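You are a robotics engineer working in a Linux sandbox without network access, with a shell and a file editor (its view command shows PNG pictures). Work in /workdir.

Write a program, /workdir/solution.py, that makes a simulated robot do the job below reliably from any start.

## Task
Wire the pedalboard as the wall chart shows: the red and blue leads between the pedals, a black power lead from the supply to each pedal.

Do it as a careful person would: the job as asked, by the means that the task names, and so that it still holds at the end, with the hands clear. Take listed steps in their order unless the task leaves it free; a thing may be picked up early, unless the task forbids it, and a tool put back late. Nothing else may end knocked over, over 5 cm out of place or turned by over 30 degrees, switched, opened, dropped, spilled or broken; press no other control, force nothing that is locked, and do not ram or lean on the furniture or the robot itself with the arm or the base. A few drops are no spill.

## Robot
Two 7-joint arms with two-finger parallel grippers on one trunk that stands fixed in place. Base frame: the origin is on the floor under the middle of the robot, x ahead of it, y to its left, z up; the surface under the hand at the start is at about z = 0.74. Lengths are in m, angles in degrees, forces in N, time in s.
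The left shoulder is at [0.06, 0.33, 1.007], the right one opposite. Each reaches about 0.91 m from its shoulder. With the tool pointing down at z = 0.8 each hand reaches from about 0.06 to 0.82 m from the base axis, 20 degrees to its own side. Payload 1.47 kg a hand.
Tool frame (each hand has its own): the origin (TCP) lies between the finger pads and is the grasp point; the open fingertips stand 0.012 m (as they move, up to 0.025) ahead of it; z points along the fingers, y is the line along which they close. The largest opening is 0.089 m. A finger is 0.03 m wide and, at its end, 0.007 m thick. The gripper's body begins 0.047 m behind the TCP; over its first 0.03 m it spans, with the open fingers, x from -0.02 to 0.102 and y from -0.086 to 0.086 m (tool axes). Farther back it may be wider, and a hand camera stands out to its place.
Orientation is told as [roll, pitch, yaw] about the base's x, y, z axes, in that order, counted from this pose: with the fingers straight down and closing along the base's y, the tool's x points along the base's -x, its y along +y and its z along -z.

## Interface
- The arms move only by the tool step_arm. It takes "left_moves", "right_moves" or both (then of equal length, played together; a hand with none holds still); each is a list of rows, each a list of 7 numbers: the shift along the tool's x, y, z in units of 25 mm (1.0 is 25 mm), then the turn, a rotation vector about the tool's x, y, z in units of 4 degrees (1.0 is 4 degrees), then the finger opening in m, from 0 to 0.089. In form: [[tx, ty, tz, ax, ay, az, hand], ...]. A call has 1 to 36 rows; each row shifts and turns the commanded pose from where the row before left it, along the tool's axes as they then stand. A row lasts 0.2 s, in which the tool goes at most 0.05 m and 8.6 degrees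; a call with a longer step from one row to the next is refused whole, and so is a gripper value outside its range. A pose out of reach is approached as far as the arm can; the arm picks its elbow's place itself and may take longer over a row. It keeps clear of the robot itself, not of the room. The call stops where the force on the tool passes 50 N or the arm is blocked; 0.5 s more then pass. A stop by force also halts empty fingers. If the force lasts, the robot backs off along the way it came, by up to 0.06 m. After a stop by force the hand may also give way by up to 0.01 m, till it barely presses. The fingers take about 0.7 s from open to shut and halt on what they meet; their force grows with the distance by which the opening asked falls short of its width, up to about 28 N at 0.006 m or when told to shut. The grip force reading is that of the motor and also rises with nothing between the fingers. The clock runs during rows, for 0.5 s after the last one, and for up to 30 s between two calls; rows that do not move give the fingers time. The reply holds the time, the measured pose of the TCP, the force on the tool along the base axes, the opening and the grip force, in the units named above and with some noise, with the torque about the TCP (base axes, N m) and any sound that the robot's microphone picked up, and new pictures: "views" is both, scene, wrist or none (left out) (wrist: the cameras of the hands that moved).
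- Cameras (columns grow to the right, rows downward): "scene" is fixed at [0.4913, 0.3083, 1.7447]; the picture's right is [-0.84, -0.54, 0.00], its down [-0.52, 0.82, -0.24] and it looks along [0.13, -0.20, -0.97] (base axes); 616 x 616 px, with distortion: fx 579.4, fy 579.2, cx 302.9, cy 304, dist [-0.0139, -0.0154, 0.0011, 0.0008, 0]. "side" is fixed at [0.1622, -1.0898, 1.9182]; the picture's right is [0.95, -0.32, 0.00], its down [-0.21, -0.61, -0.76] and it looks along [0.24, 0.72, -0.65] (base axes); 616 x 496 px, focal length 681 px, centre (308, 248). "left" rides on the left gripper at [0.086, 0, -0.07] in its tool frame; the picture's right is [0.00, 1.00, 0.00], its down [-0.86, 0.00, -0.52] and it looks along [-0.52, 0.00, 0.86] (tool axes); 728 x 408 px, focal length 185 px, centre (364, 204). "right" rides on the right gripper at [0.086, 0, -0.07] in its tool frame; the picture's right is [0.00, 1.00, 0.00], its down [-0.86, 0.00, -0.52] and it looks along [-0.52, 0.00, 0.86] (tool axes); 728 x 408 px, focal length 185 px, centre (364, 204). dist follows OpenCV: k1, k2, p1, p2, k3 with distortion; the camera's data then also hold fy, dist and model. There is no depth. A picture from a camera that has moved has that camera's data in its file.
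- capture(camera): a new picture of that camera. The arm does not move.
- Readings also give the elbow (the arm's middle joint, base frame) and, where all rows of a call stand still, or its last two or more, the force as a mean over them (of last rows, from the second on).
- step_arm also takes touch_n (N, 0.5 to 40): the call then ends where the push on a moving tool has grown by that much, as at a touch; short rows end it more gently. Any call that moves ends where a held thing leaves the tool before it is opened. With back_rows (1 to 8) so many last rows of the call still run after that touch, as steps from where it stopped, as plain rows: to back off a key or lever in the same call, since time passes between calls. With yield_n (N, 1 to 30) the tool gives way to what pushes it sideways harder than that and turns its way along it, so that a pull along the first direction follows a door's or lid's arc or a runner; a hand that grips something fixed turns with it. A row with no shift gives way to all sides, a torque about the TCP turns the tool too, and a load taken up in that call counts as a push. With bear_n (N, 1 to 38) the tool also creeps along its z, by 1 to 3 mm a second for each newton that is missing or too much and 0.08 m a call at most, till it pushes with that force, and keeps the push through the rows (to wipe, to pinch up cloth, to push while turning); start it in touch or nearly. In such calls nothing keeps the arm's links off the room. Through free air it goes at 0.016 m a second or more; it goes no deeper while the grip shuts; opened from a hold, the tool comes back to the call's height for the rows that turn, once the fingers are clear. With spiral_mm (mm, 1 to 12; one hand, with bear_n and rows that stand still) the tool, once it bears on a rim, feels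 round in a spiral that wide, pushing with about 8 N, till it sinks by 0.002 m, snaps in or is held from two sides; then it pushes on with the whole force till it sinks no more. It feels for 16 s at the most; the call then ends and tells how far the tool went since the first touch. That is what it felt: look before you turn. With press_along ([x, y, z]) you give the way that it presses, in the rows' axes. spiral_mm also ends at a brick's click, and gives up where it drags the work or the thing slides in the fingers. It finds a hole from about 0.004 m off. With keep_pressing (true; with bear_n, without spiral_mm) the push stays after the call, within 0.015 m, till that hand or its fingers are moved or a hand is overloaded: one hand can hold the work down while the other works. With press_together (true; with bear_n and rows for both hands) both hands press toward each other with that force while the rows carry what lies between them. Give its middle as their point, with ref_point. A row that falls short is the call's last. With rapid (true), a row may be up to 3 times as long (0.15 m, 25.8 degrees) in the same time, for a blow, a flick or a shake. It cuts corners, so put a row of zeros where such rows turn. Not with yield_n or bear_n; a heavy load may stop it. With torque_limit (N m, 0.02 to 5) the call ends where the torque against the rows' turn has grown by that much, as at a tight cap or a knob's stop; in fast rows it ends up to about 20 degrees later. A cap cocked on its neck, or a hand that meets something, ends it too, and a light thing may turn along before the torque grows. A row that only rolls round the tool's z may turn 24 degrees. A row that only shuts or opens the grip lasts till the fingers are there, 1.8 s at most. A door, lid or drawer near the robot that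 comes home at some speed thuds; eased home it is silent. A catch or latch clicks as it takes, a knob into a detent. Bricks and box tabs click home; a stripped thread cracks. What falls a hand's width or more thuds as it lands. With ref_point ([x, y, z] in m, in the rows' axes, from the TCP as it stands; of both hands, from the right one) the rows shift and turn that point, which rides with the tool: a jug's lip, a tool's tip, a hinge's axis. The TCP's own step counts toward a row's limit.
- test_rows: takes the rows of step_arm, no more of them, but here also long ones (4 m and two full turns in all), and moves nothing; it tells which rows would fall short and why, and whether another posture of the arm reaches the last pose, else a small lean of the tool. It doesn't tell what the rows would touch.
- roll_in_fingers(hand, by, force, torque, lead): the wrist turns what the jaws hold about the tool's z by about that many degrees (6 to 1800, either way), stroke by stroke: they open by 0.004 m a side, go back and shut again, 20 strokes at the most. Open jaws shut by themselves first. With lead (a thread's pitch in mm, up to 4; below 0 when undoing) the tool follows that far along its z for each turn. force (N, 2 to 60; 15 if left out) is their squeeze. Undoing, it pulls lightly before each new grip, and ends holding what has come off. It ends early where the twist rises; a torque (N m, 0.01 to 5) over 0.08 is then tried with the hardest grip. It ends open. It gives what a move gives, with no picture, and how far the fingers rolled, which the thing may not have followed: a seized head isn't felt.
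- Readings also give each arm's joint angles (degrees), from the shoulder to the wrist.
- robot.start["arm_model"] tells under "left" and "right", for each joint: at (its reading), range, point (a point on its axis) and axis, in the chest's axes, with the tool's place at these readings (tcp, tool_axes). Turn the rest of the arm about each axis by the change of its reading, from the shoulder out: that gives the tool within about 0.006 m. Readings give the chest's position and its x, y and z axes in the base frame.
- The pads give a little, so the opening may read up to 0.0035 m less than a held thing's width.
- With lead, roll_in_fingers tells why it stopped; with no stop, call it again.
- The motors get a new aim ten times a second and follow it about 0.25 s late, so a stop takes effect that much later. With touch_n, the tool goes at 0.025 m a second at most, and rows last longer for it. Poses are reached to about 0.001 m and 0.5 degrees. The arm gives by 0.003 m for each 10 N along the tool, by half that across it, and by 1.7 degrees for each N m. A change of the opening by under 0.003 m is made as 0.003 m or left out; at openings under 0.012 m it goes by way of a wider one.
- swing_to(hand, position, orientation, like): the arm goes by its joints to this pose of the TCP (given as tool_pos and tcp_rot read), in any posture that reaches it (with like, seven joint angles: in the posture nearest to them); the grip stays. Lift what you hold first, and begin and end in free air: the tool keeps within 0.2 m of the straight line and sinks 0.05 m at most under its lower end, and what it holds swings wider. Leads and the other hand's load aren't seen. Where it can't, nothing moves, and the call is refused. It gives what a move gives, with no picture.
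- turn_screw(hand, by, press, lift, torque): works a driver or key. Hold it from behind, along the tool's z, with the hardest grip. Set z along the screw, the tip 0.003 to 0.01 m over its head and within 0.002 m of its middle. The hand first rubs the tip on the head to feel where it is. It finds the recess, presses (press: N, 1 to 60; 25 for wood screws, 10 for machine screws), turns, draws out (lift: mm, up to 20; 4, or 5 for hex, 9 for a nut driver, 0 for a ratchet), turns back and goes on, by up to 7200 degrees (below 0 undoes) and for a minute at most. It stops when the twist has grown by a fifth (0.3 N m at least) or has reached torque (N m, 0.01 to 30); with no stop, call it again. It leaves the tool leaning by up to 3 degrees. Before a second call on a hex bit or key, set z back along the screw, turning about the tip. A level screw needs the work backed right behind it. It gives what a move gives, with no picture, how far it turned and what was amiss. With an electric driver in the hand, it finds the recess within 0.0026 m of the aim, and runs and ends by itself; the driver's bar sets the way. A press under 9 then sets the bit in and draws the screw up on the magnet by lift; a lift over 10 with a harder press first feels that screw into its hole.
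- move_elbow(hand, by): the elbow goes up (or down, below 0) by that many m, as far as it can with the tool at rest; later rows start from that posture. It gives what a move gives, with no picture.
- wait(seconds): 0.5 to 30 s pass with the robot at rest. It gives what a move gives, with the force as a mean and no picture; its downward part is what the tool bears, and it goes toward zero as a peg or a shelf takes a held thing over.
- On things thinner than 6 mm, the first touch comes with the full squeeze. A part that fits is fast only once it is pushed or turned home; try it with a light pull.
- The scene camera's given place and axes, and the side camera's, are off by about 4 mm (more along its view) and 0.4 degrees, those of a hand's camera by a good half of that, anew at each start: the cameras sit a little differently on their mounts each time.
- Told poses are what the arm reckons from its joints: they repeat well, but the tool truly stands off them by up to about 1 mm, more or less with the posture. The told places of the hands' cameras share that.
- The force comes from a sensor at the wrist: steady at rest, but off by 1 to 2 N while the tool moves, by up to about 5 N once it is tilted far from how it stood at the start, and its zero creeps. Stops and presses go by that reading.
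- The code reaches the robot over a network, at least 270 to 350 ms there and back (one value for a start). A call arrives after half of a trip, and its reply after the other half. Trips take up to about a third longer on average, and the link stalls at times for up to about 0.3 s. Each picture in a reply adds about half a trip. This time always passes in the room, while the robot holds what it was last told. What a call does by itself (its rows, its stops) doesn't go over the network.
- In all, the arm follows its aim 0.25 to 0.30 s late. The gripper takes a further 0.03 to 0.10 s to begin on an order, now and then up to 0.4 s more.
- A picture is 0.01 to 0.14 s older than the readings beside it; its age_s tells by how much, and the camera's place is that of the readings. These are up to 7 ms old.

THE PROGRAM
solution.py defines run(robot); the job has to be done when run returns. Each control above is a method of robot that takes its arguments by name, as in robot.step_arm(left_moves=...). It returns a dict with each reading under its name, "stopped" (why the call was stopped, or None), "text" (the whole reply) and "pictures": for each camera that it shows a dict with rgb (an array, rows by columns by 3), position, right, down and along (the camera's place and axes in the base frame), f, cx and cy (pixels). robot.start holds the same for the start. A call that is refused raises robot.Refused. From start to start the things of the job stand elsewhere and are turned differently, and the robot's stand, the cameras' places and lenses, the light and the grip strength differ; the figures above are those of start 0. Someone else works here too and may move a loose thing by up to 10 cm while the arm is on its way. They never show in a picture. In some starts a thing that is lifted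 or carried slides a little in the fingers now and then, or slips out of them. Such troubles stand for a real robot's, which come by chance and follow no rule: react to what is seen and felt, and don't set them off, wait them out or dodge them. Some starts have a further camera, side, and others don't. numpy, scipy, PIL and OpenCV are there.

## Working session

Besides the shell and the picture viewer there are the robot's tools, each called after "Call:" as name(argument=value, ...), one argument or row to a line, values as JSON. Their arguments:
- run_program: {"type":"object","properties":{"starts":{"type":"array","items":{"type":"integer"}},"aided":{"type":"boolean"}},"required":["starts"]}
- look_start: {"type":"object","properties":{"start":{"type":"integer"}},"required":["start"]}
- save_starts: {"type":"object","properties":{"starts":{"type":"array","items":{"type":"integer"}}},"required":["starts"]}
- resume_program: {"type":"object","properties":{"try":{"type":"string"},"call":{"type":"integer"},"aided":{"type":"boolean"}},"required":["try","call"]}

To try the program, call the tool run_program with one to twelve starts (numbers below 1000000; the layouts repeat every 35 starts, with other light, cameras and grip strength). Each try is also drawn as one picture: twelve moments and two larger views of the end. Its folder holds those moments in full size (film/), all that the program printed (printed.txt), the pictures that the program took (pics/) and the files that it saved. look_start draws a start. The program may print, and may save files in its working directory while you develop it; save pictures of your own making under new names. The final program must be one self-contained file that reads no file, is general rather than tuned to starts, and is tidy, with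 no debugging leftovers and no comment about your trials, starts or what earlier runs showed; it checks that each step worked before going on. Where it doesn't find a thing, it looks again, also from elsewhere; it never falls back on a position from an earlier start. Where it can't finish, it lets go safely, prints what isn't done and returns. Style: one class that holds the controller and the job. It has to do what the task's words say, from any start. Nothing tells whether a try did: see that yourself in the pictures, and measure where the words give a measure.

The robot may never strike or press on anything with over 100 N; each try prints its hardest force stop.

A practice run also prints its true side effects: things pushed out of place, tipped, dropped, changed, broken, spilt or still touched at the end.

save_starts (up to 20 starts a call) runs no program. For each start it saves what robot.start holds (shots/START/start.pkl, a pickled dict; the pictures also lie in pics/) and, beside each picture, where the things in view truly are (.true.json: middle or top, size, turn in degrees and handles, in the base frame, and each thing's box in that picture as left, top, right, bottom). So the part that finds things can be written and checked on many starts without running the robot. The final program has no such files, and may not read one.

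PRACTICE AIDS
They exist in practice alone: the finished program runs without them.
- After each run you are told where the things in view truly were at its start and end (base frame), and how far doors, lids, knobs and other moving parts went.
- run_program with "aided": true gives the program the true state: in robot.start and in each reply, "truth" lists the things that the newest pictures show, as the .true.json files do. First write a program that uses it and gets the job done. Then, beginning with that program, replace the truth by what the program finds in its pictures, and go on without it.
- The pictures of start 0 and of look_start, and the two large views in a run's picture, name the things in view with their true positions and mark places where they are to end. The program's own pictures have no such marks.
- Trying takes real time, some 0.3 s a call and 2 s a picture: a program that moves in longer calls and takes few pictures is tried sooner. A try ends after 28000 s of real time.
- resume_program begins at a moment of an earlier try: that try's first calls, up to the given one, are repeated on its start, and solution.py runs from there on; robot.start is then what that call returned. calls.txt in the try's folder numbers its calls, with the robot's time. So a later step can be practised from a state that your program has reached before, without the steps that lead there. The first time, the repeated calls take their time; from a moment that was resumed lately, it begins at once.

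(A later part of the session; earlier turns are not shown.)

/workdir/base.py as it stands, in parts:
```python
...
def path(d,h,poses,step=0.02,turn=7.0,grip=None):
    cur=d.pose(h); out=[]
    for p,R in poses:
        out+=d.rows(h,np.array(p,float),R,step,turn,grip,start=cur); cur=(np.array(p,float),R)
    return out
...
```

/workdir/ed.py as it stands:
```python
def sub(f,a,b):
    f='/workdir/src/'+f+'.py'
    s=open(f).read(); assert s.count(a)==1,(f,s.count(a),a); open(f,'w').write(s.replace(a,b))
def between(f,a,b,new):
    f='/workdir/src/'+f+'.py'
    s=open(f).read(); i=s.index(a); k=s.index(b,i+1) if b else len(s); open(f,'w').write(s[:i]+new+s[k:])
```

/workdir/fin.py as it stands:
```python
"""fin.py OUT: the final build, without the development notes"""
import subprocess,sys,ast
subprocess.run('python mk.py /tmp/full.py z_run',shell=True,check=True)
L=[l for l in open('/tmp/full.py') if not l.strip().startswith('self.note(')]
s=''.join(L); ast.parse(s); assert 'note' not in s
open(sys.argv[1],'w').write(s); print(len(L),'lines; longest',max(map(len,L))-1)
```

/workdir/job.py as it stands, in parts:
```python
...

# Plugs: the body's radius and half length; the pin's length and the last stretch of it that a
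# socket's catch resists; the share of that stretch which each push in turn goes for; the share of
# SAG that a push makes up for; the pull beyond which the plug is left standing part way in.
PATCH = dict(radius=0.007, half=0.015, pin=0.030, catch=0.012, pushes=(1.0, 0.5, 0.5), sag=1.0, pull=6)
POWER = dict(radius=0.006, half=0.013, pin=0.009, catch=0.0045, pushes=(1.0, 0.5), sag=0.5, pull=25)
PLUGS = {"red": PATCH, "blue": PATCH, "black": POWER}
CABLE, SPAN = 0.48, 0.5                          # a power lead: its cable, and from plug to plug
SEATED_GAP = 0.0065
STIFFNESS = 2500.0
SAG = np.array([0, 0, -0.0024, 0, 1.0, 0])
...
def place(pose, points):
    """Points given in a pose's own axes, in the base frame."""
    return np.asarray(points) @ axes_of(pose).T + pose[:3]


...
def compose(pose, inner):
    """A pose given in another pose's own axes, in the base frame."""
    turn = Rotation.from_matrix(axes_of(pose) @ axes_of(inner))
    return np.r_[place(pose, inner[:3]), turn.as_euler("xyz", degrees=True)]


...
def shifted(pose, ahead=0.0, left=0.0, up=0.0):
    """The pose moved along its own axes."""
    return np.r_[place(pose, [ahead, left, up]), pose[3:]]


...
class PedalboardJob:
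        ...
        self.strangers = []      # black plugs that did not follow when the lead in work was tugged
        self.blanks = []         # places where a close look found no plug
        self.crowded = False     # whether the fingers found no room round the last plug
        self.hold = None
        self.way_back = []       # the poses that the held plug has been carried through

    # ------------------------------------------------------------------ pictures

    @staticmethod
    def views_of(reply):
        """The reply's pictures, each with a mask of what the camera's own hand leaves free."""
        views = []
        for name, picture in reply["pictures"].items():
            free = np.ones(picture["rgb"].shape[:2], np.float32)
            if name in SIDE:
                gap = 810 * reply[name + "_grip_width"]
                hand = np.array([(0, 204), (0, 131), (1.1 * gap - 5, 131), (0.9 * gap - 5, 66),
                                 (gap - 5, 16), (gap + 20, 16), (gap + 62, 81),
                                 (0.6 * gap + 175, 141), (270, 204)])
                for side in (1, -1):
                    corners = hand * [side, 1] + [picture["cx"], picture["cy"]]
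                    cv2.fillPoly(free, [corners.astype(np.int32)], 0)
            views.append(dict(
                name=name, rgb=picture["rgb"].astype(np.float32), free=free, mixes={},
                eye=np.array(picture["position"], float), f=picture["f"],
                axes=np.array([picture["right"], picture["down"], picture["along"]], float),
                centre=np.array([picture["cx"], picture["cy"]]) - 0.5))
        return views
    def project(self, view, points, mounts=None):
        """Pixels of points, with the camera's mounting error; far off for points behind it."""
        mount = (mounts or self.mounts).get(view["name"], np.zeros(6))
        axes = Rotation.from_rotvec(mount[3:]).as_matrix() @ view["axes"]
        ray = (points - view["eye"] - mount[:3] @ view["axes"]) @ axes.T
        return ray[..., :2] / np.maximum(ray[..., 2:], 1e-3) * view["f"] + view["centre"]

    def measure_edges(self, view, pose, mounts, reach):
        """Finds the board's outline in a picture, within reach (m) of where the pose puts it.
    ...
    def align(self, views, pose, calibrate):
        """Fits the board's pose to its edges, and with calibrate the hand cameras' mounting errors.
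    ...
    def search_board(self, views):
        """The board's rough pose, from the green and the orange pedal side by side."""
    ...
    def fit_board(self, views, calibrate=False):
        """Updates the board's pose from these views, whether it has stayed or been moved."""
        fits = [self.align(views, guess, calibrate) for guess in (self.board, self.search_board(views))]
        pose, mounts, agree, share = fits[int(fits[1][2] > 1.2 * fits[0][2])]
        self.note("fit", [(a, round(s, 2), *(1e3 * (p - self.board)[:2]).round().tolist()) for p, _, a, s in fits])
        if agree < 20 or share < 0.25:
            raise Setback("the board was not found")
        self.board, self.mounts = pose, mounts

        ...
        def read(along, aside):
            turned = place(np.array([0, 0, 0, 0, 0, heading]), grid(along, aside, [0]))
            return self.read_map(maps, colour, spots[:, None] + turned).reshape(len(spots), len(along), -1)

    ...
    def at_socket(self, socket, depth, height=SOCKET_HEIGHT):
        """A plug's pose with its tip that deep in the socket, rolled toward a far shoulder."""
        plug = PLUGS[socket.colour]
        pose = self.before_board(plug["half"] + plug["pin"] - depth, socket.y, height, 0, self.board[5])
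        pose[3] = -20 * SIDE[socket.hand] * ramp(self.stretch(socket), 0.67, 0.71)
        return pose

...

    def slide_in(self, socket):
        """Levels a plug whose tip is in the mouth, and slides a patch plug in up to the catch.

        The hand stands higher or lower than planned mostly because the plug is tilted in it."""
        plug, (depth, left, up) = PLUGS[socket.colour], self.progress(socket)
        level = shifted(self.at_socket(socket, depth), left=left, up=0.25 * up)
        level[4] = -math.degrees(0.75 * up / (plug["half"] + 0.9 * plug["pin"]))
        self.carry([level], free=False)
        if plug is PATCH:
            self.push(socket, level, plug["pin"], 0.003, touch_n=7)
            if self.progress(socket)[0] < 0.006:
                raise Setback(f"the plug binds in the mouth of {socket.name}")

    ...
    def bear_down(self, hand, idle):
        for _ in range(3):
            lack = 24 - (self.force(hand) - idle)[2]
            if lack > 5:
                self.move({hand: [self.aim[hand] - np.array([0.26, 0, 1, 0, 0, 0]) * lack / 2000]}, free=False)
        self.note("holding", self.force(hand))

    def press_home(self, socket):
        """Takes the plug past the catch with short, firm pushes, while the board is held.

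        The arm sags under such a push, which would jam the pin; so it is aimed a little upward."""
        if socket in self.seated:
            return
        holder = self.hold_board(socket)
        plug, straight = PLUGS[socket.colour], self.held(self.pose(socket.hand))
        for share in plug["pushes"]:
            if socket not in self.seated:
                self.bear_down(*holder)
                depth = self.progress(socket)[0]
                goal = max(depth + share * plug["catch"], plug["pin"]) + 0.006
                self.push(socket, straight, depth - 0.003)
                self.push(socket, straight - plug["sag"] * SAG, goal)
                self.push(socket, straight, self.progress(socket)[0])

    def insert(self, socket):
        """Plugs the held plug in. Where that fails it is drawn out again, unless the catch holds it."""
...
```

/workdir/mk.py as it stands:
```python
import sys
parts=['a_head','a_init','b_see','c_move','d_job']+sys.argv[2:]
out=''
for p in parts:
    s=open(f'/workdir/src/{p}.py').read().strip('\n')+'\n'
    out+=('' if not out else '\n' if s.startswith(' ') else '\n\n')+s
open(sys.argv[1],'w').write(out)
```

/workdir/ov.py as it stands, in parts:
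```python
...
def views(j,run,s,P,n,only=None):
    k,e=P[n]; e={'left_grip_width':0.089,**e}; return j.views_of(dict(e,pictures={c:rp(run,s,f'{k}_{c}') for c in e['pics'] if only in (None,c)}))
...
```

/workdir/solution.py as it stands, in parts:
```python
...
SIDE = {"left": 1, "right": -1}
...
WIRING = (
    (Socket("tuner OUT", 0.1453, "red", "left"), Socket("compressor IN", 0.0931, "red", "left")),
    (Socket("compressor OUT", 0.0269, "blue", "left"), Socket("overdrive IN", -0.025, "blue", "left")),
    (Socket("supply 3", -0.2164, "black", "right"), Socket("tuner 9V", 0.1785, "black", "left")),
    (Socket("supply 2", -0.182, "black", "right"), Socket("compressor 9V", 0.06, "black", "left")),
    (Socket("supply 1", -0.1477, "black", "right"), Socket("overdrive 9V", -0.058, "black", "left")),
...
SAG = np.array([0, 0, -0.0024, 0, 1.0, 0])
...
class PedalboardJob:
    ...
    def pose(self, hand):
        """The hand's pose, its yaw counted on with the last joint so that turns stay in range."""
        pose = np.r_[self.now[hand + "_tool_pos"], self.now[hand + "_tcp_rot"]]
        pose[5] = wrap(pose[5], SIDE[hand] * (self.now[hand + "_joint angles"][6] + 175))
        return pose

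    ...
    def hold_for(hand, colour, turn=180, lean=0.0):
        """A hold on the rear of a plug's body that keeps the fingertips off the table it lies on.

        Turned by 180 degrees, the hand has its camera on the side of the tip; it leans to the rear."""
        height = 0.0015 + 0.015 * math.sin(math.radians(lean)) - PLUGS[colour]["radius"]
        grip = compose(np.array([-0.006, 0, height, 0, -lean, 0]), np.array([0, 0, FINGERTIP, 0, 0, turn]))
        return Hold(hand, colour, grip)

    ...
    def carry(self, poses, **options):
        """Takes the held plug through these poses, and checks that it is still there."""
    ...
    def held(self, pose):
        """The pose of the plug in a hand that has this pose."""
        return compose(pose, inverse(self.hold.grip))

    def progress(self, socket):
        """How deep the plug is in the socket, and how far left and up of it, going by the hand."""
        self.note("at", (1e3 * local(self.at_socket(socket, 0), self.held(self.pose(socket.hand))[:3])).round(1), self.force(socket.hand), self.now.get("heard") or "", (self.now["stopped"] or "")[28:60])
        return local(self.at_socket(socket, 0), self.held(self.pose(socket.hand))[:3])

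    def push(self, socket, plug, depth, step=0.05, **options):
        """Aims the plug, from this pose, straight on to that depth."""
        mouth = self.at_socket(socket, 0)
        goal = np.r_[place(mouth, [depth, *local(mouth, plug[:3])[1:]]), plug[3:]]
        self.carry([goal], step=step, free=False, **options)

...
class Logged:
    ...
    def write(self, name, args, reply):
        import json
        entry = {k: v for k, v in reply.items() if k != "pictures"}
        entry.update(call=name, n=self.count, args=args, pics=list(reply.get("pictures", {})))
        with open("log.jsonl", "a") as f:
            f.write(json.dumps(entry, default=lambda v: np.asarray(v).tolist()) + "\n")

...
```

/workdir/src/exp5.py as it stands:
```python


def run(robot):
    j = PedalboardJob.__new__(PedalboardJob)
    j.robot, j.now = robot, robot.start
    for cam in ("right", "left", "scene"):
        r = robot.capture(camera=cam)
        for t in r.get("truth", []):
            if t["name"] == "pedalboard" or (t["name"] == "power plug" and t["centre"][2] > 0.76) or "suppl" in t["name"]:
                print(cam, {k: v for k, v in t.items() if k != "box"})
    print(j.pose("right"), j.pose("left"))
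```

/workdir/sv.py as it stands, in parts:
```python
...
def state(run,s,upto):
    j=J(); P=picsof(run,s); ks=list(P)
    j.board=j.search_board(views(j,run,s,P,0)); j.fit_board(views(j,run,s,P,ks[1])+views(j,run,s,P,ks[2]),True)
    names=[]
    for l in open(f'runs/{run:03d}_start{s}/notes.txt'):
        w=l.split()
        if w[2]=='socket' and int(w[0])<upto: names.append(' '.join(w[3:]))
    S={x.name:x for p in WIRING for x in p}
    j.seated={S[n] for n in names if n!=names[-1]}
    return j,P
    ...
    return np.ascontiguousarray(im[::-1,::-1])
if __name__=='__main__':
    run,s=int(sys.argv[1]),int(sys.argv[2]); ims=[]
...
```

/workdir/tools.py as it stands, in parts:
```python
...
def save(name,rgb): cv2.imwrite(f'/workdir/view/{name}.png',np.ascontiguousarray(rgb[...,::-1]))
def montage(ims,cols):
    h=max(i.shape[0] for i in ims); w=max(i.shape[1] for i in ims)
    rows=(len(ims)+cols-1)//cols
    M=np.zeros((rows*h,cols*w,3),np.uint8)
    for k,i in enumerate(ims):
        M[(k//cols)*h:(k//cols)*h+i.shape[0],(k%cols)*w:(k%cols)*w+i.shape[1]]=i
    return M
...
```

View /workdir/view/a.png

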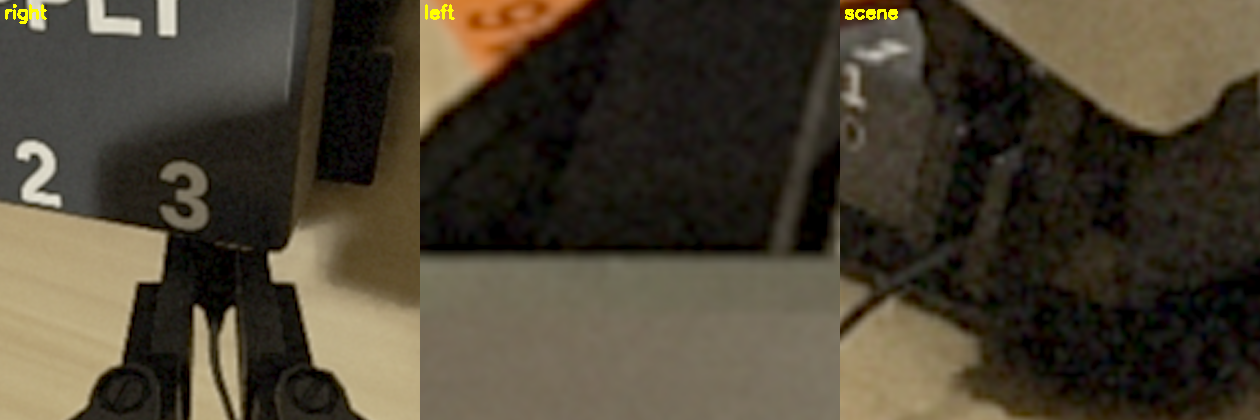

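```bash
cd /workdir && cat > pst3.py <<'E'
from pst import *
D=[]
for r in rows:
    A=r['at']; pre=[a for a in A if a[6]==0]; H=[a for a in A if a[6]==1]; H2=[a for a in A if a[6]==2]
    if len(H)<2: continue
    D.append((r['s'].hand=='right',pre[-1][2],len(pre)>2,r['snap']==1,H[0][2],H[1][2]-H[0][2],H[1][5],(H2[0][5]-H[0][5]) if H2 else np.nan,r['st']))
D=np.array(D,float)
for hand in (1,0):
  print('right' if hand else 'left')
  for lo,hi in ((-9,-1.5),(-1.5,-.5),(-.5,.5),(.5,1.5),(1.5,2.1),(2.1,3),(3,9)):
    m=(D[:,0]==hand)&(D[:,1]>=lo)&(D[:,1]<hi)
    if m.any(): print(' up',lo,hi,'n',m.sum(),'spiral',int(D[m,2].sum()),'fail',int((1-D[m,3]).sum()),'dz ok %.2f'%D[m&(D[:,3]==1),5].mean(),'residual',D[m&(D[:,3]==0),7].round(1))
E
python pst3.py 'runs/03[0-6]'
```

```text
right
 up -9 -1.5 n 3 spiral 3 fail 0 dz ok -0.17 residual []
 up -1.5 -0.5 n 14 spiral 14 fail 0 dz ok -0.08 residual []
 up -0.5 0.5 n 49 spiral 48 fail 1 dz ok 0.02 residual [0.3]
 up 0.5 1.5 n 45 spiral 45 fail 3 dz ok 0.15 residual [-3.1  nan -2.8]
 up 1.5 2.1 n 19 spiral 19 fail 4 dz ok -0.04 residual [ nan  nan  nan -1.5]
 up 2.1 3 n 11 spiral 11 fail 7 dz ok -0.30 residual [-2.6 -2.5 -3.9 -2.2 -1.9 -1.  -1.9]
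 up 3 9 n 6 spiral 6 fail 4 dz ok -0.35 residual [-1.5 -1.5 -0.9 -1.9]
left
 up -9 -1.5 n 6 spiral 6 fail 0 dz ok -0.20 residual []
 up -1.5 -0.5 n 21 spiral 21 fail 0 dz ok 0.02 residual []
 up -0.5 0.5 n 69 spiral 69 fail 0 dz ok 0.05 residual []
 up 0.5 1.5 n 34 spiral 34 fail 0 dz ok 0.14 residual []
 up 1.5 2.1 n 4 spiral 4 fail 0 dz ok 0.20 residual []
 up 2.1 3 n 3 spiral 3 fail 1 dz ok 0.20 residual [-5.5]
```

```bash
cd /workdir && cat > mkx.py <<'E'
import sys,subprocess
open('src/exp5.py','w').write('''

def run(robot):
    j = PedalboardJob.__new__(PedalboardJob)
    j.robot, j.now, j.socket = robot, robot.start, None
    j.aim = {h: j.pose(h) for h in SIDE}; j.opening = dict.fromkeys(SIDE, 0.0)
    j.board = np.array([0.7661, 0.1811, 0.74, 0, 0, 5.4]); j.note = lambda *a: print(*a)
    s = WIRING[2][0]; j.hold = j.hold_for("right", "black", lean=3.1)
    straight = j.held(j.pose("right")); d = %s
    print(straight)
    straight = straight + [0, 0, d, 0, math.degrees(d / 0.021), 0]
    j.carry([straight], free=False)
    depth = j.progress(s)[0]
    j.push(s, straight, depth - 0.003)
    j.push(s, straight - 0.5 * SAG, max(depth + 0.0045, 0.009) + 0.006)
    j.push(s, straight, j.progress(s)[0]); j.progress(s)
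''' % sys.argv[1])
subprocess.run('python mk.py solution.py dev1 exp5',shell=True)
E
python mkx.py 0.001
```

```text
(no output)
```

Call:
resume_program(
  try="036_start339",
  call=247,
)

```text
start 339: the program ran to its end; ended at 600 s after 4 calls; force stops 0; side effects: pedalboard is still touched; power lead b is still touched; picture: runs/038_start339/film.png
truly, at the start (base frame, m): red patch lead middle [0.615, 0.314, 0.744]; red patch plug middle [0.622, 0.422, 0.747], turned -6.0 degrees; red patch plug middle [0.609, 0.206, 0.747], turned -9.0 degrees; blue patch lead middle [0.634, -0.013, 0.744]; blue patch plug middle [0.63, 0.095, 0.747], turned 0.0 degrees; blue patch plug middle [0.637, -0.121, 0.747], turned -3.0 degrees; power lead middle [0.577, 0.097, 0.742]; power plug middle [0.575, 0.353, 0.746], turned 0.0 degrees; power plug middle [0.577, -0.159, 0.746], turned -180.0 degrees; power lead middle [0.534, 0.113, 0.742]; power plug middle [0.535, 0.369, 0.746], turned -1.0 degrees; power plug middle [0.53, -0.143, 0.746], turned 179.0 degrees; power lead middle [0.486, 0.036, 0.742]; power plug middle [0.514, 0.29, 0.746], turned -7.0 degrees; power plug middle [0.455, -0.218, 0.746], turned 173.0 degrees; polishing cloth middle [0.648, -0.315, 0.752], its own corners [[0.598, -0.215, 0.742], [0.542, -0.389, 0.741], [0.746, -0.408, 0.741], [0.739, -0.222, 0.741]], 44% lying open
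truly, at the end (base frame, m): red patch lead middle [0.623, 0.278, 0.779]; red patch plug middle [0.692, 0.264, 0.782], turned 96.0 degrees; red patch plug middle [0.687, 0.316, 0.782], turned 107.0 degrees; blue patch lead middle [0.635, 0.161, 0.777]; blue patch plug middle [0.698, 0.198, 0.782], turned 92.0 degrees; blue patch plug middle [0.703, 0.146, 0.782], turned -85.0 degrees; power lead middle [0.565, 0.04, 0.749]; power plug middle [0.568, 0.259, 0.746], turned -2.0 degrees; power plug middle [0.713, -0.044, 0.781], turned -90.0 degrees; power lead middle [0.526, 0.109, 0.742]; power plug middle [0.537, 0.363, 0.746], turned -1.0 degrees; power plug middle [0.531, -0.144, 0.746], turned -172.0 degrees; power lead middle [0.485, 0.034, 0.742]; power plug middle [0.517, 0.288, 0.746], turned -6.0 degrees; power plug middle [0.457, -0.22, 0.746], turned -6.0 degrees; pedalboard middle [0.768, 0.176, 0.778], turned -84.0 degrees
[ 0.71010896 -0.04597156  0.78162109 18.89357968 -4.56787972  4.91203594]
at [ 3.9 -4.1  1.8] [-2.7  0.7  0.3]  
at [ 9.4 -3.9  2. ] [-11.3  -2.5   2.2] snap 
at [ 9.3 -3.9  1.8] [ 0.4  1.7 -1.6]
```

```bash
cd /workdir && python mkx.py 0.0045
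```

```text
(no output)
```

Call:
resume_program(
  try="036_start339",
  call=247,
)

```text
start 339: the program ran to its end; ended at 600 s after 4 calls; force stops 0; side effects: pedalboard is still touched; power lead b is still touched; picture: runs/039_start339/film.png
truly, at the start (base frame, m): red patch lead middle [0.615, 0.314, 0.744]; red patch plug middle [0.622, 0.422, 0.747], turned -6.0 degrees; red patch plug middle [0.609, 0.206, 0.747], turned -9.0 degrees; blue patch lead middle [0.634, -0.013, 0.744]; blue patch plug middle [0.63, 0.095, 0.747], turned 0.0 degrees; blue patch plug middle [0.637, -0.121, 0.747], turned -3.0 degrees; power lead middle [0.577, 0.097, 0.742]; power plug middle [0.575, 0.353, 0.746], turned 0.0 degrees; power plug middle [0.577, -0.159, 0.746], turned -180.0 degrees; power lead middle [0.534, 0.113, 0.742]; power plug middle [0.535, 0.369, 0.746], turned -1.0 degrees; power plug middle [0.53, -0.143, 0.746], turned 179.0 degrees; power lead middle [0.486, 0.036, 0.742]; power plug middle [0.514, 0.29, 0.746], turned -7.0 degrees; power plug middle [0.455, -0.218, 0.746], turned 173.0 degrees; polishing cloth middle [0.648, -0.315, 0.752], its own corners [[0.598, -0.215, 0.742], [0.542, -0.389, 0.741], [0.746, -0.408, 0.741], [0.739, -0.222, 0.741]], 44% lying open
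truly, at the end (base frame, m): red patch lead middle [0.624, 0.278, 0.779]; red patch plug middle [0.692, 0.263, 0.782], turned 96.0 degrees; red patch plug middle [0.687, 0.316, 0.782], turned 107.0 degrees; blue patch lead middle [0.636, 0.161, 0.777]; blue patch plug middle [0.699, 0.198, 0.782], turned 92.0 degrees; blue patch plug middle [0.704, 0.146, 0.782], turned -84.0 degrees; power lead middle [0.564, 0.04, 0.752]; power plug middle [0.568, 0.259, 0.746], turned -2.0 degrees; power plug middle [0.71, -0.045, 0.784], turned -70.0 degrees; power lead middle [0.526, 0.109, 0.742]; power plug middle [0.537, 0.363, 0.746], turned -1.0 degrees; power plug middle [0.531, -0.144, 0.746], turned -172.0 degrees; power lead middle [0.485, 0.034, 0.742]; power plug middle [0.517, 0.288, 0.746], turned -6.0 degrees; power plug middle [0.457, -0.22, 0.746], turned -6.0 degrees; pedalboard middle [0.769, 0.176, 0.778], turned -84.0 degrees
[ 0.71010896 -0.04597156  0.78162109 18.89357968 -4.56787972  4.91203594]
at [ 3.3 -3.   5.2] [-3.7 -1.1  0.1]  
at [ 6.8 -3.2  5. ] [-19.   -6.4   4.5]  
at [ 6.7 -3.2  4.7] [ 0.1  0.4 -2. ]
```

```bash
cd /workdir && grep -v -E " (watch|eased|merits|fits|landed|follower) " runs/036_start418/notes.txt | cut -c1-150 | awk '$1>=14 && $1<=100' | sed 's/): the force on the tool changed/T/; s/): it sank and bears again, or i/S/' | uniq; echo; grep -B3 "board was not" runs/035_start353/notes.txt | cut -c1-150
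```

```text
15 t=50 grasp [563.9 164.5 747.0 0.0 0.0 264.0] 0.0140
17 t=58 fit [(50, 0.66, -4.0, 0.0), (50, 0.66, -4.0, 0.0)]
17 t=58 refit [705.9 135.9 740.0 0.0 0.0 6.9] [-3.7 0.1 0.0 0.0 0.0 0.1]
19 t=63 at [ 1.7  0.6 -2.6] [-0.6 -0.1 -1.3]  : the force on the tool changed 
20 t=69 at [10.6  0.8 -1.9] [-0.9  0.1 -0.8]  : it sank and bears again, or is
22 t=72 at [13.3  1.2 -1. ] [ 0.5  0.5 -0.6]  : the force on the tool changed 
27 t=82 holding [-2.6 -2.8 20.5]
27 t=82 at [13.1  1.1 -1. ] [ 3.   0.6 -1.6]  
29 t=85 at [27.9  1.8 -1.5] [-16.8   0.7   3.1]  
30 t=86 holding [-1.  -2.1 20.1]
30 t=86 at [27.9  1.8 -1.5] [-0.1  2.2 -0.2]  
32 t=88 at [32.3  1.9 -1.3] [-18.3   0.5   3.3]  
33 t=89 holding [-0.8 -1.9 20.2]
33 t=89 at [32.3  1.9 -1.4] [ 0.1  3.  -1. ]  
35 t=92 at [36.5  2.5 -1.3] [-16.9   1.3   2.2]  
37 t=94 at [36.1  2.5 -1.1] [-3.6  2.2  0.8]  : the force on the tool changed 
37 t=94 drawn [ 0.03609341  0.00246722 -0.00110569]
40 t=100 SETBACK the plug did not snap into tuner OUT
43 t=107 fit [(52, 0.22, 6.0, 1.0), (57, 0.25, 13.0, 1.0)]
43 t=107 SETBACK the board was not found
46 t=115 fit [(51, 0.21, 9.0, -0.0), (56, 0.24, 14.0, -0.0)]
46 t=115 SETBACK the board was not found
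49 t=124 fit [(49, 0.19, 6.0, 0.0), (61, 0.25, 13.0, 0.0)]
49 t=124 SETBACK the board was not found
52 t=132 fit [(53, 0.22, 6.0, 1.0), (67, 0.3, 13.0, 1.0)]
53 t=136 sockets [718.6 137.1 740.0 0.0 0.0 4.5] 14/0.81
53 t=136 socket tuner OUT
55 t=141 fit [(48, 0.62, -4.0, -1.0), (48, 0.62, -4.0, -1.0)]
55 t=141 refit [714.8 136.4 740.0 0.0 0.0 4.7] [-4.1 -1.0 0.0 0.0 0.0 0.1]
58 t=149 grasp [616.3 274.2 780.7 -0.0 -3.0 4.7] 0.0136
64 t=160 holding [-3.6 -4.3 21.3]
64 t=160 at [17.6  0.2 -0.2] [ 2.2  0.7 -2.1]  
66 t=162 at [30.   0.3 -0.6] [-12.   -0.8  -0.9] snap 
73 t=177 fit [(90, 0.35, 3.0, -1.0), (90, 0.35, 4.0, -1.0)]
74 t=179 sockets [718.3 135.7 740.0 0.0 0.0 4.9] 4/0.74
74 t=179 socket compressor IN
74 t=179 plan [440.8 223.0 747.0 0.0 0.0 204.0] left [  0.   0. 180.] True
80 t=197 grasp [445.3 224.5 748.8 0.0 7.5 204.0] 0.0136
82 t=204 fit [(60, 0.7, -3.0, 0.0), (61, 0.71, -3.0, 0.0)]
82 t=204 refit [715.6 136.0 740.0 0.0 0.0 4.4] [-1.9 1.4 0.0 0.0 0.0 -0.5]
84 t=209 at [11.6  1.1 -0.7] [ 2.9  0.4 -2. ]  : the force on the tool changed 
86 t=212 at [17.8  0.9 -0.3] [ 1.8  1.  -2. ]  : the force on the tool changed 
91 t=222 holding [-3.4 -4.3 21.2]
91 t=222 at [16.9  0.7 -0.1] [ 2.4  0.2 -1.7]  
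93 t=224 at [29.5  0.4 -0.6] [-10.8  -0.6  -0.1] snap 
100 t=241 fit [(95, 0.37, 4.0, -0.0), (94, 0.36, 4.0, -0.0)]

352 t=896 at [ 2.2 -0.6 -1.2] [ 1.7  0.1 -1.3]  
354 t=898 at [ 7.8 -0.7 -0.9] [-14.9   2.9   2.6] snap 
361 t=915 fit [(62, 0.24, 1.0, -2.0), (62, 0.24, 1.0, -1.0)]
361 t=915 SETBACK the board was not found
364 t=922 fit [(62, 0.23, -1.0, -3.0), (62, 0.23, 0.0, -8.0)]
364 t=922 SETBACK the board was not found
```

```bash
cd /workdir && cat > fs.py <<'E'
import glob,re,sys,numpy as np
out=[]
for f in sorted(glob.glob(sys.argv[1]+'_start*/notes.txt')):
    Ls=open(f).read().splitlines(); sv=[];rf=[];cal=None
    for i,l in enumerate(Ls):
        if l.split()[2]=='fit':
            F=eval(l.split(' ',3)[3].replace('np.float64','')); b=F[int(F[1][0]>1.2*F[0][0])]
            nx=Ls[i+1].split()[2] if i+1<len(Ls) else ''
            if nx=='calibrated': cal=b
            elif nx=='refit': rf.append(b[:2])
            else: sv.append(b[:2])
    sv=np.array(sv); rf=np.array(rf)
    out.append((sv[:,1].min(),f[5:17],'cal',cal[:2],'survey min/med',sv.min(0).tolist(),np.median(sv,0).round(2).tolist(),'refit',rf.min(0).tolist()))
for o in sorted(out)[:12]: print(*o[1:])
print(len(out),np.median([o[0] for o in out]))
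E
python fs.py 'runs/03[0-6]'; cat fo.py
```

```text
import glob,re,collections,numpy as np
ds=[]
for f in sorted(glob.glob('runs/03[0-9]*/notes.txt')):
    G=collections.defaultdict(list)
    for l in open(f):
        w=l.replace('[',' ').replace(']',' ').split()
        if w[2]=='watch': G[int(w[0])].append([float(w[i]) for i in (3,4,9,10,11)])
    for n,c in G.items():
        F=[x for x in c if not x[3]>x[2]-0.15 and x[2]-max(x[3],0)>0.3 and 0.43<x[4]<0.55]
        if not F: print(f[5:17],n,'none'); continue
        b=min(F,key=lambda x:abs(x[4]-0.5)-0.05*x[2]); ds.append(b[4])
        if len(F)>1: print(f[5:17],n,'same' if b is F[0] else 'DIFF',np.round(F,2).tolist())
print(len(ds),np.percentile(ds,[0,2,10,50,90,100]))Traceback (most recent call last):
  File "/workdir/fs.py", line 13, in <module>
    out.append((sv[:,1].min(),f[5:17],'cal',cal[:2],'survey min/med',sv.min(0).tolist(),np.median(sv,0).round(2).tolist(),'refit',rf.min(0).tolist()))
                ~~^^^^^
IndexError: too many indices for array: array is 1-dimensional, but 2 were indexed
```

```bash
cd /workdir && sed -i 's/^    sv=np.array(sv); rf=np.array(rf)/    if not sv or not rf or cal is None: continue\n    sv=np.array(sv); rf=np.array(rf)/' fs.py && python fs.py 'runs/03[0-6]'
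```

```text
036_start418 cal (381, 0.52) survey min/med [51.0, 0.21] [94.5, 0.37] refit [38.0, 0.48]
035_start353 cal (378, 0.53) survey min/med [62.0, 0.23] [79.0, 0.31] refit [40.0, 0.36]
036_start325 cal (445, 0.59) survey min/med [70.0, 0.28] [96.0, 0.38] refit [38.0, 0.47]
036_start427 cal (469, 0.65) survey min/med [85.0, 0.33] [106.0, 0.42] refit [42.0, 0.45]
035_start325 cal (363, 0.47) survey min/med [87.0, 0.34] [99.0, 0.39] refit [35.0, 0.43]
035_start382 cal (411, 0.58) survey min/med [85.0, 0.34] [98.0, 0.38] refit [37.0, 0.59]
036_start339 cal (450, 0.58) survey min/med [98.0, 0.34] [129.0, 0.46] refit [48.0, 0.34]
035_start373 cal (458, 0.6) survey min/med [96.0, 0.36] [123.0, 0.46] refit [44.0, 0.53]
036_start401 cal (496, 0.64) survey min/med [103.0, 0.39] [128.0, 0.49] refit [52.0, 0.53]
036_start410 cal (445, 0.61) survey min/med [100.0, 0.39] [109.5, 0.42] refit [36.0, 0.46]
035_start339 cal (431, 0.56) survey min/med [109.0, 0.4] [130.0, 0.47] refit [50.0, 0.42]
035_start361 cal (465, 0.65) survey min/med [105.0, 0.4] [115.5, 0.46] refit [42.0, 0.54]
12 0.34
```

```bash
cd /workdir && python mk.py job.py && cat > z2.py <<'E'
from sv import *
run,s=int(sys.argv[1]),int(sys.argv[2]); ims=[]
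for n in map(int,sys.argv[3:]):
    j,P=state(run,s,n+1); V=views(j,run,s,P,n)
    pose,m,a,sh=j.align(V,j.search_board(V),False); print(pose*[1e3,1e3,1e3,1,1,1],a,sh)
    for v in V:
        pts,edge,nor,w=j.measure_edges(v,pose,j.mounts,0.002)
        px=j.project(v,place(pose,pts)); miss=((px-edge)*nor).sum(1)
        print(v['name'],len(w),'edges',(w>0).sum(),'agree',((abs(miss)<0.9)&(w>0)).sum())
        c=px.mean(0); K=2.6; M=np.array([[K,0,620-K*c[0]],[0,K,170-K*c[1]]])
        im=np.ascontiguousarray(gam(cv2.warpAffine(v['rgb'],M,(1240,340),flags=cv2.INTER_CUBIC).clip(0,255)))
        for p,mi,ww in zip(px,miss,w):
            cv2.circle(im,tuple((M@np.r_[p,1]).round().astype(int)),1,(0,0,255) if ww==0 else (0,255,0) if abs(mi)<0.9 else (255,0,0),-1)
        ims.append(im)
save('a',montage(ims,1))
E
python z2.py 36 418 43
```

```text
[718.44 137.24 740.     0.     0.     4.64] 57 0.2544642857142857
right 111 edges 51 agree 40
left 113 edges 34 agree 19
```

View /workdir/view/a.png

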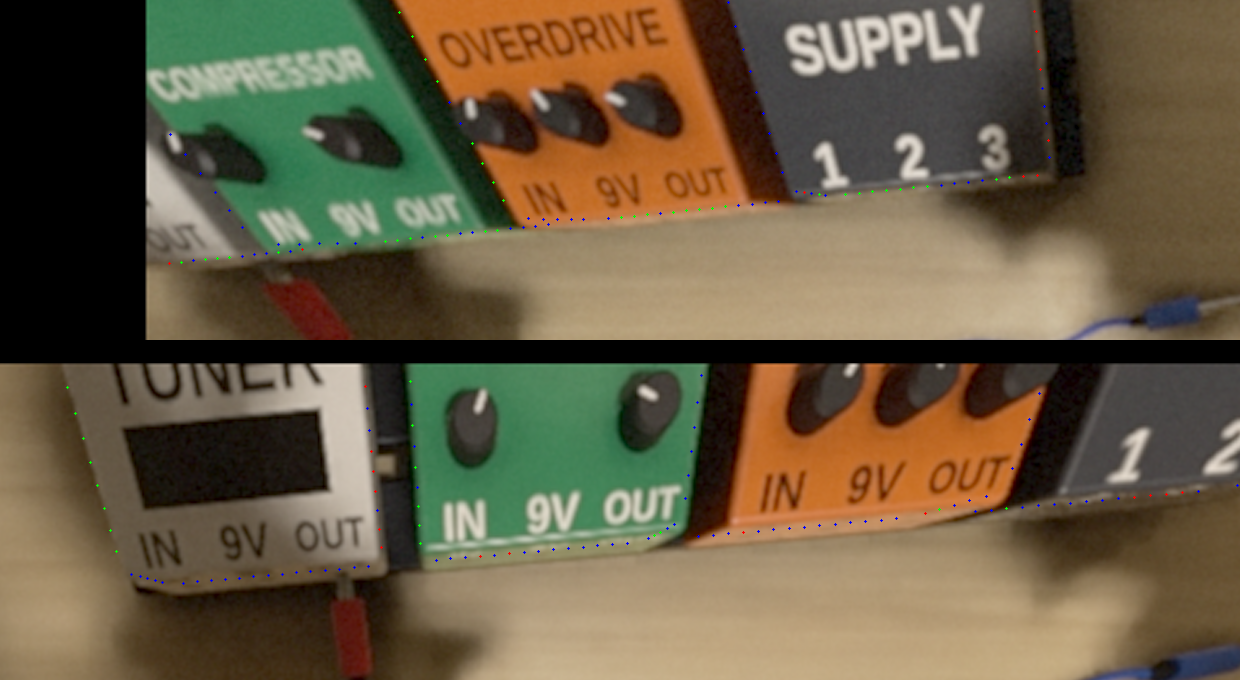

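```bash
cd /workdir && cat > z3.py <<'E'
from sv import *
from multiprocessing import Pool
def one(rs):
    run,s=rs; Ls=[l.replace('[',' ').replace(']',' ').split() for l in open(f'runs/{run:03d}_start{s}/notes.txt')]
    j,P=state(run,s,60); out=[]
    for i,w in enumerate(Ls):
        if w[2]!='sockets': continue
        nx=next((x for x in Ls[i+1:] if x[2] in('refit','sockets')),None)
        if nx is None or nx[2]!='refit': continue
        n=int(w[0]); ref=np.array([float(x) for x in nx[3:9]])*[1e-3,1e-3,1e-3,1,1,1]
        A=views(j,run,s,P,n-1); B=views(j,run,s,P,n); row=[]
        for V in (A,A+B,B):
            p,_,a,sh=j.align(V,j.search_board(A),False); row+=[*(1e3*(p-ref)[:2]),(p-ref)[5],a,sh]
        out.append(row)
        if len(out)>=5: break
    return rs,np.array(out)
if __name__=='__main__':
    R=[(36,418),(35,353),(36,325),(36,427),(36,339),(36,401),(35,361),(34,204)]
    with Pool(4) as p:
        for rs,o in p.map(one,R): print(rs,*[o[:,k:k+5].mean(0).round(2) for k in (0,5,10)],o[:,[0,5,10]].std(0).round(1))
E
python z3.py
```

```text
(36, 418) [ 2.83  0.17  0.1  93.2   0.38] [ 2.54  0.19  0.23 97.6   0.35] [ 1.6  -0.28  0.42 16.8   0.17] [1.  1.  2.1]
(35, 353) [ 0.97 -0.68  0.32 72.6   0.29] [ 0.85 -0.69  0.37 87.6   0.29] [-1.57 -2.7  -0.28 19.4   0.21] [0.6 0.7 2.7]
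(36, 325) [  2.01   0.21   0.01 102.2    0.4 ] [  2.     0.21   0.02 101.8    0.37] [ 0.27  1.75  0.03 13.6   0.17] [1.  1.  3.2]
(36, 427) [ 2.93  0.26  0.02 99.2   0.39] [  2.46   0.41   0.15 117.2    0.37] [-0.05 -2.62 -0.19 35.8   0.46] [0.3 0.9 0.5]
(36, 339) [  1.57   0.21   0.32 134.2    0.49] [  1.28   0.34   0.42 141.     0.41] [-0.09  0.14  0.28 36.8   0.37] [0.3 0.5 1.4]
(36, 401) [  2.28   0.17   0.05 133.4    0.52] [  2.22   0.18   0.08 138.6    0.48] [-0.42  2.25 -0.2  27.    0.31] [0.5 0.6 2.6]
(35, 361) [  2.4   -0.54   0.1  115.8    0.44] [  1.96  -0.58  -0.04 119.2    0.39] [ 0.99 -0.18 -0.7  22.4   0.26] [0.4 0.8 0.5]
(34, 204) [  2.59  -0.74  -0.04 112.8    0.43] [  2.4   -0.7    0.02 124.2    0.39] [ 0.28  0.45 -0.64 27.2   0.25] [0.7 1.  1. ]
```

```bash
cd /workdir && cat > e8.py <<'E'
from ed import *
sub('b_see','share < 0.25','share < 0.15')
between('a_head',"# Plugs: the body's radius","PLUGS = {",'''# Plugs: the body's radius and half length; the pin's length and the last stretch of it that a
# socket's catch resists; the share of an error in height that is put down to a tilt in the hand;
# the share of SAG that a push makes up for; the pull beyond which the plug is left standing part
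# way in; for each push in turn, the share of the catch that it goes for and how much higher it aims.
PATCH = dict(radius=0.007, half=0.015, pin=0.030, catch=0.012, tilt=0.75, sag=1.0, pull=6,
             pushes=((1.0, 0.0), (0.5, 0.0), (0.5, 0.0)))
POWER = dict(radius=0.006, half=0.013, pin=0.009, catch=0.0045, tilt=0.4, sag=0.5, pull=25,
             pushes=((1.0, 0.0), (0.5, 0.0018), (0.5, -0.0018)))
''')
between('d_job','    def slide_in(','        self.carry([level], free=False)','''    @staticmethod
    def rear_raised(socket, pose, lift):
        """A plug's pose, swung round its tip so that its middle stands that much higher."""
        plug = PLUGS[socket.colour]
        return pose + [0, 0, lift, 0, math.degrees(lift / (plug["half"] + 0.9 * plug["pin"])), 0]

    def slide_in(self, socket):
        """Levels a plug whose tip is in the mouth, and slides a patch plug in up to the catch."""
        plug, (depth, left, up) = PLUGS[socket.colour], self.progress(socket)
        found = shifted(self.at_socket(socket, depth), left=left, up=up)
        level = self.rear_raised(socket, found, -plug["tilt"] * up)
''')
sub('d_job','''        plug, straight = PLUGS[socket.colour], self.held(self.pose(socket.hand))
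        for share in plug["pushes"]:
            if socket not in self.seated:
                self.bear_down(*holder)
                depth = self.progress(socket)[0]
''','''        plug, level = PLUGS[socket.colour], self.held(self.pose(socket.hand))
        for share, lift in plug["pushes"]:
            if socket not in self.seated:
                self.bear_down(*holder)
                depth, straight = self.progress(socket)[0], self.rear_raised(socket, level, lift)
''')
E
python e8.py && sed -n '/def rear_raised/,/def hold_board/p' src/d_job.py && python - <<'E'
import sys; sys.path.insert(0,'/workdir')
import subprocess; subprocess.run('cd /workdir && python mk.py job.py',shell=True)
from job import *
# old against new levelling, with a rolled pose
base=np.array([0.7,0,0.782,20,0,5.]); left,up=-0.004,0.0023
old=shifted(base,left=left,up=0.25*up); old[4]=-math.degrees(0.75*up/0.042)
new=PedalboardJob.rear_raised(WIRING[0][0],shifted(base,left=left,up=up),-0.75*up)
print(old*1e3,new*1e3)
E
```

```text
    def rear_raised(socket, pose, lift):
        """A plug's pose, swung round its tip so that its middle stands that much higher."""
        plug = PLUGS[socket.colour]
        return pose + [0, 0, lift, 0, math.degrees(lift / (plug["half"] + 0.9 * plug["pin"])), 0]

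    def slide_in(self, socket):
        """Levels a plug whose tip is in the mouth, and slides a patch plug in up to the catch."""
        plug, (depth, left, up) = PLUGS[socket.colour], self.progress(socket)
        found = shifted(self.at_socket(socket, depth), left=left, up=up)
        level = self.rear_raised(socket, found, -plug["tilt"] * up)
        self.carry([level], free=False)
        if plug is PATCH:
            self.push(socket, level, plug["pin"], 0.003, touch_n=7)
            if self.progress(socket)[0] < 0.006:
                raise Setback(f"the plug binds in the mouth of {socket.name}")

    def hold_board(self, socket):
[ 7.00344739e+02 -3.94038045e+00  7.81172243e+02  2.00000000e+04
 -2.35321952e+03  5.00000000e+03] [ 7.00396159e+02 -4.52812013e+00  7.81068212e+02  2.00000000e+04
 -2.35321952e+03  5.00000000e+03]
```

```bash
cd /workdir && cat > e9.py <<'E'
from ed import *
sub('d_job','''        plug = PLUGS[socket.colour]
        return pose + [0, 0, lift, 0, math.degrees(lift / (plug["half"] + 0.9 * plug["pin"])), 0]
''','''        lever = PLUGS[socket.colour]["half"] + 0.9 * PLUGS[socket.colour]["pin"]
        return compose(pose, np.array([0, 0, lift, 0, math.degrees(lift / lever), 0]))
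''')
E
python e9.py && python fin.py final.py && python lint.py final.py && python mk.py job.py && python mk.py solution.py dev1 && tail -5 solution.py
```

```text
1169 lines; longest 112
unused global run
unused def run
unused def __init__
unused local search_board row
undefined []

def run(robot):
    job = PedalboardJob(Logged(robot))
    job.work()
    print("time", job.now["time_s"])
```

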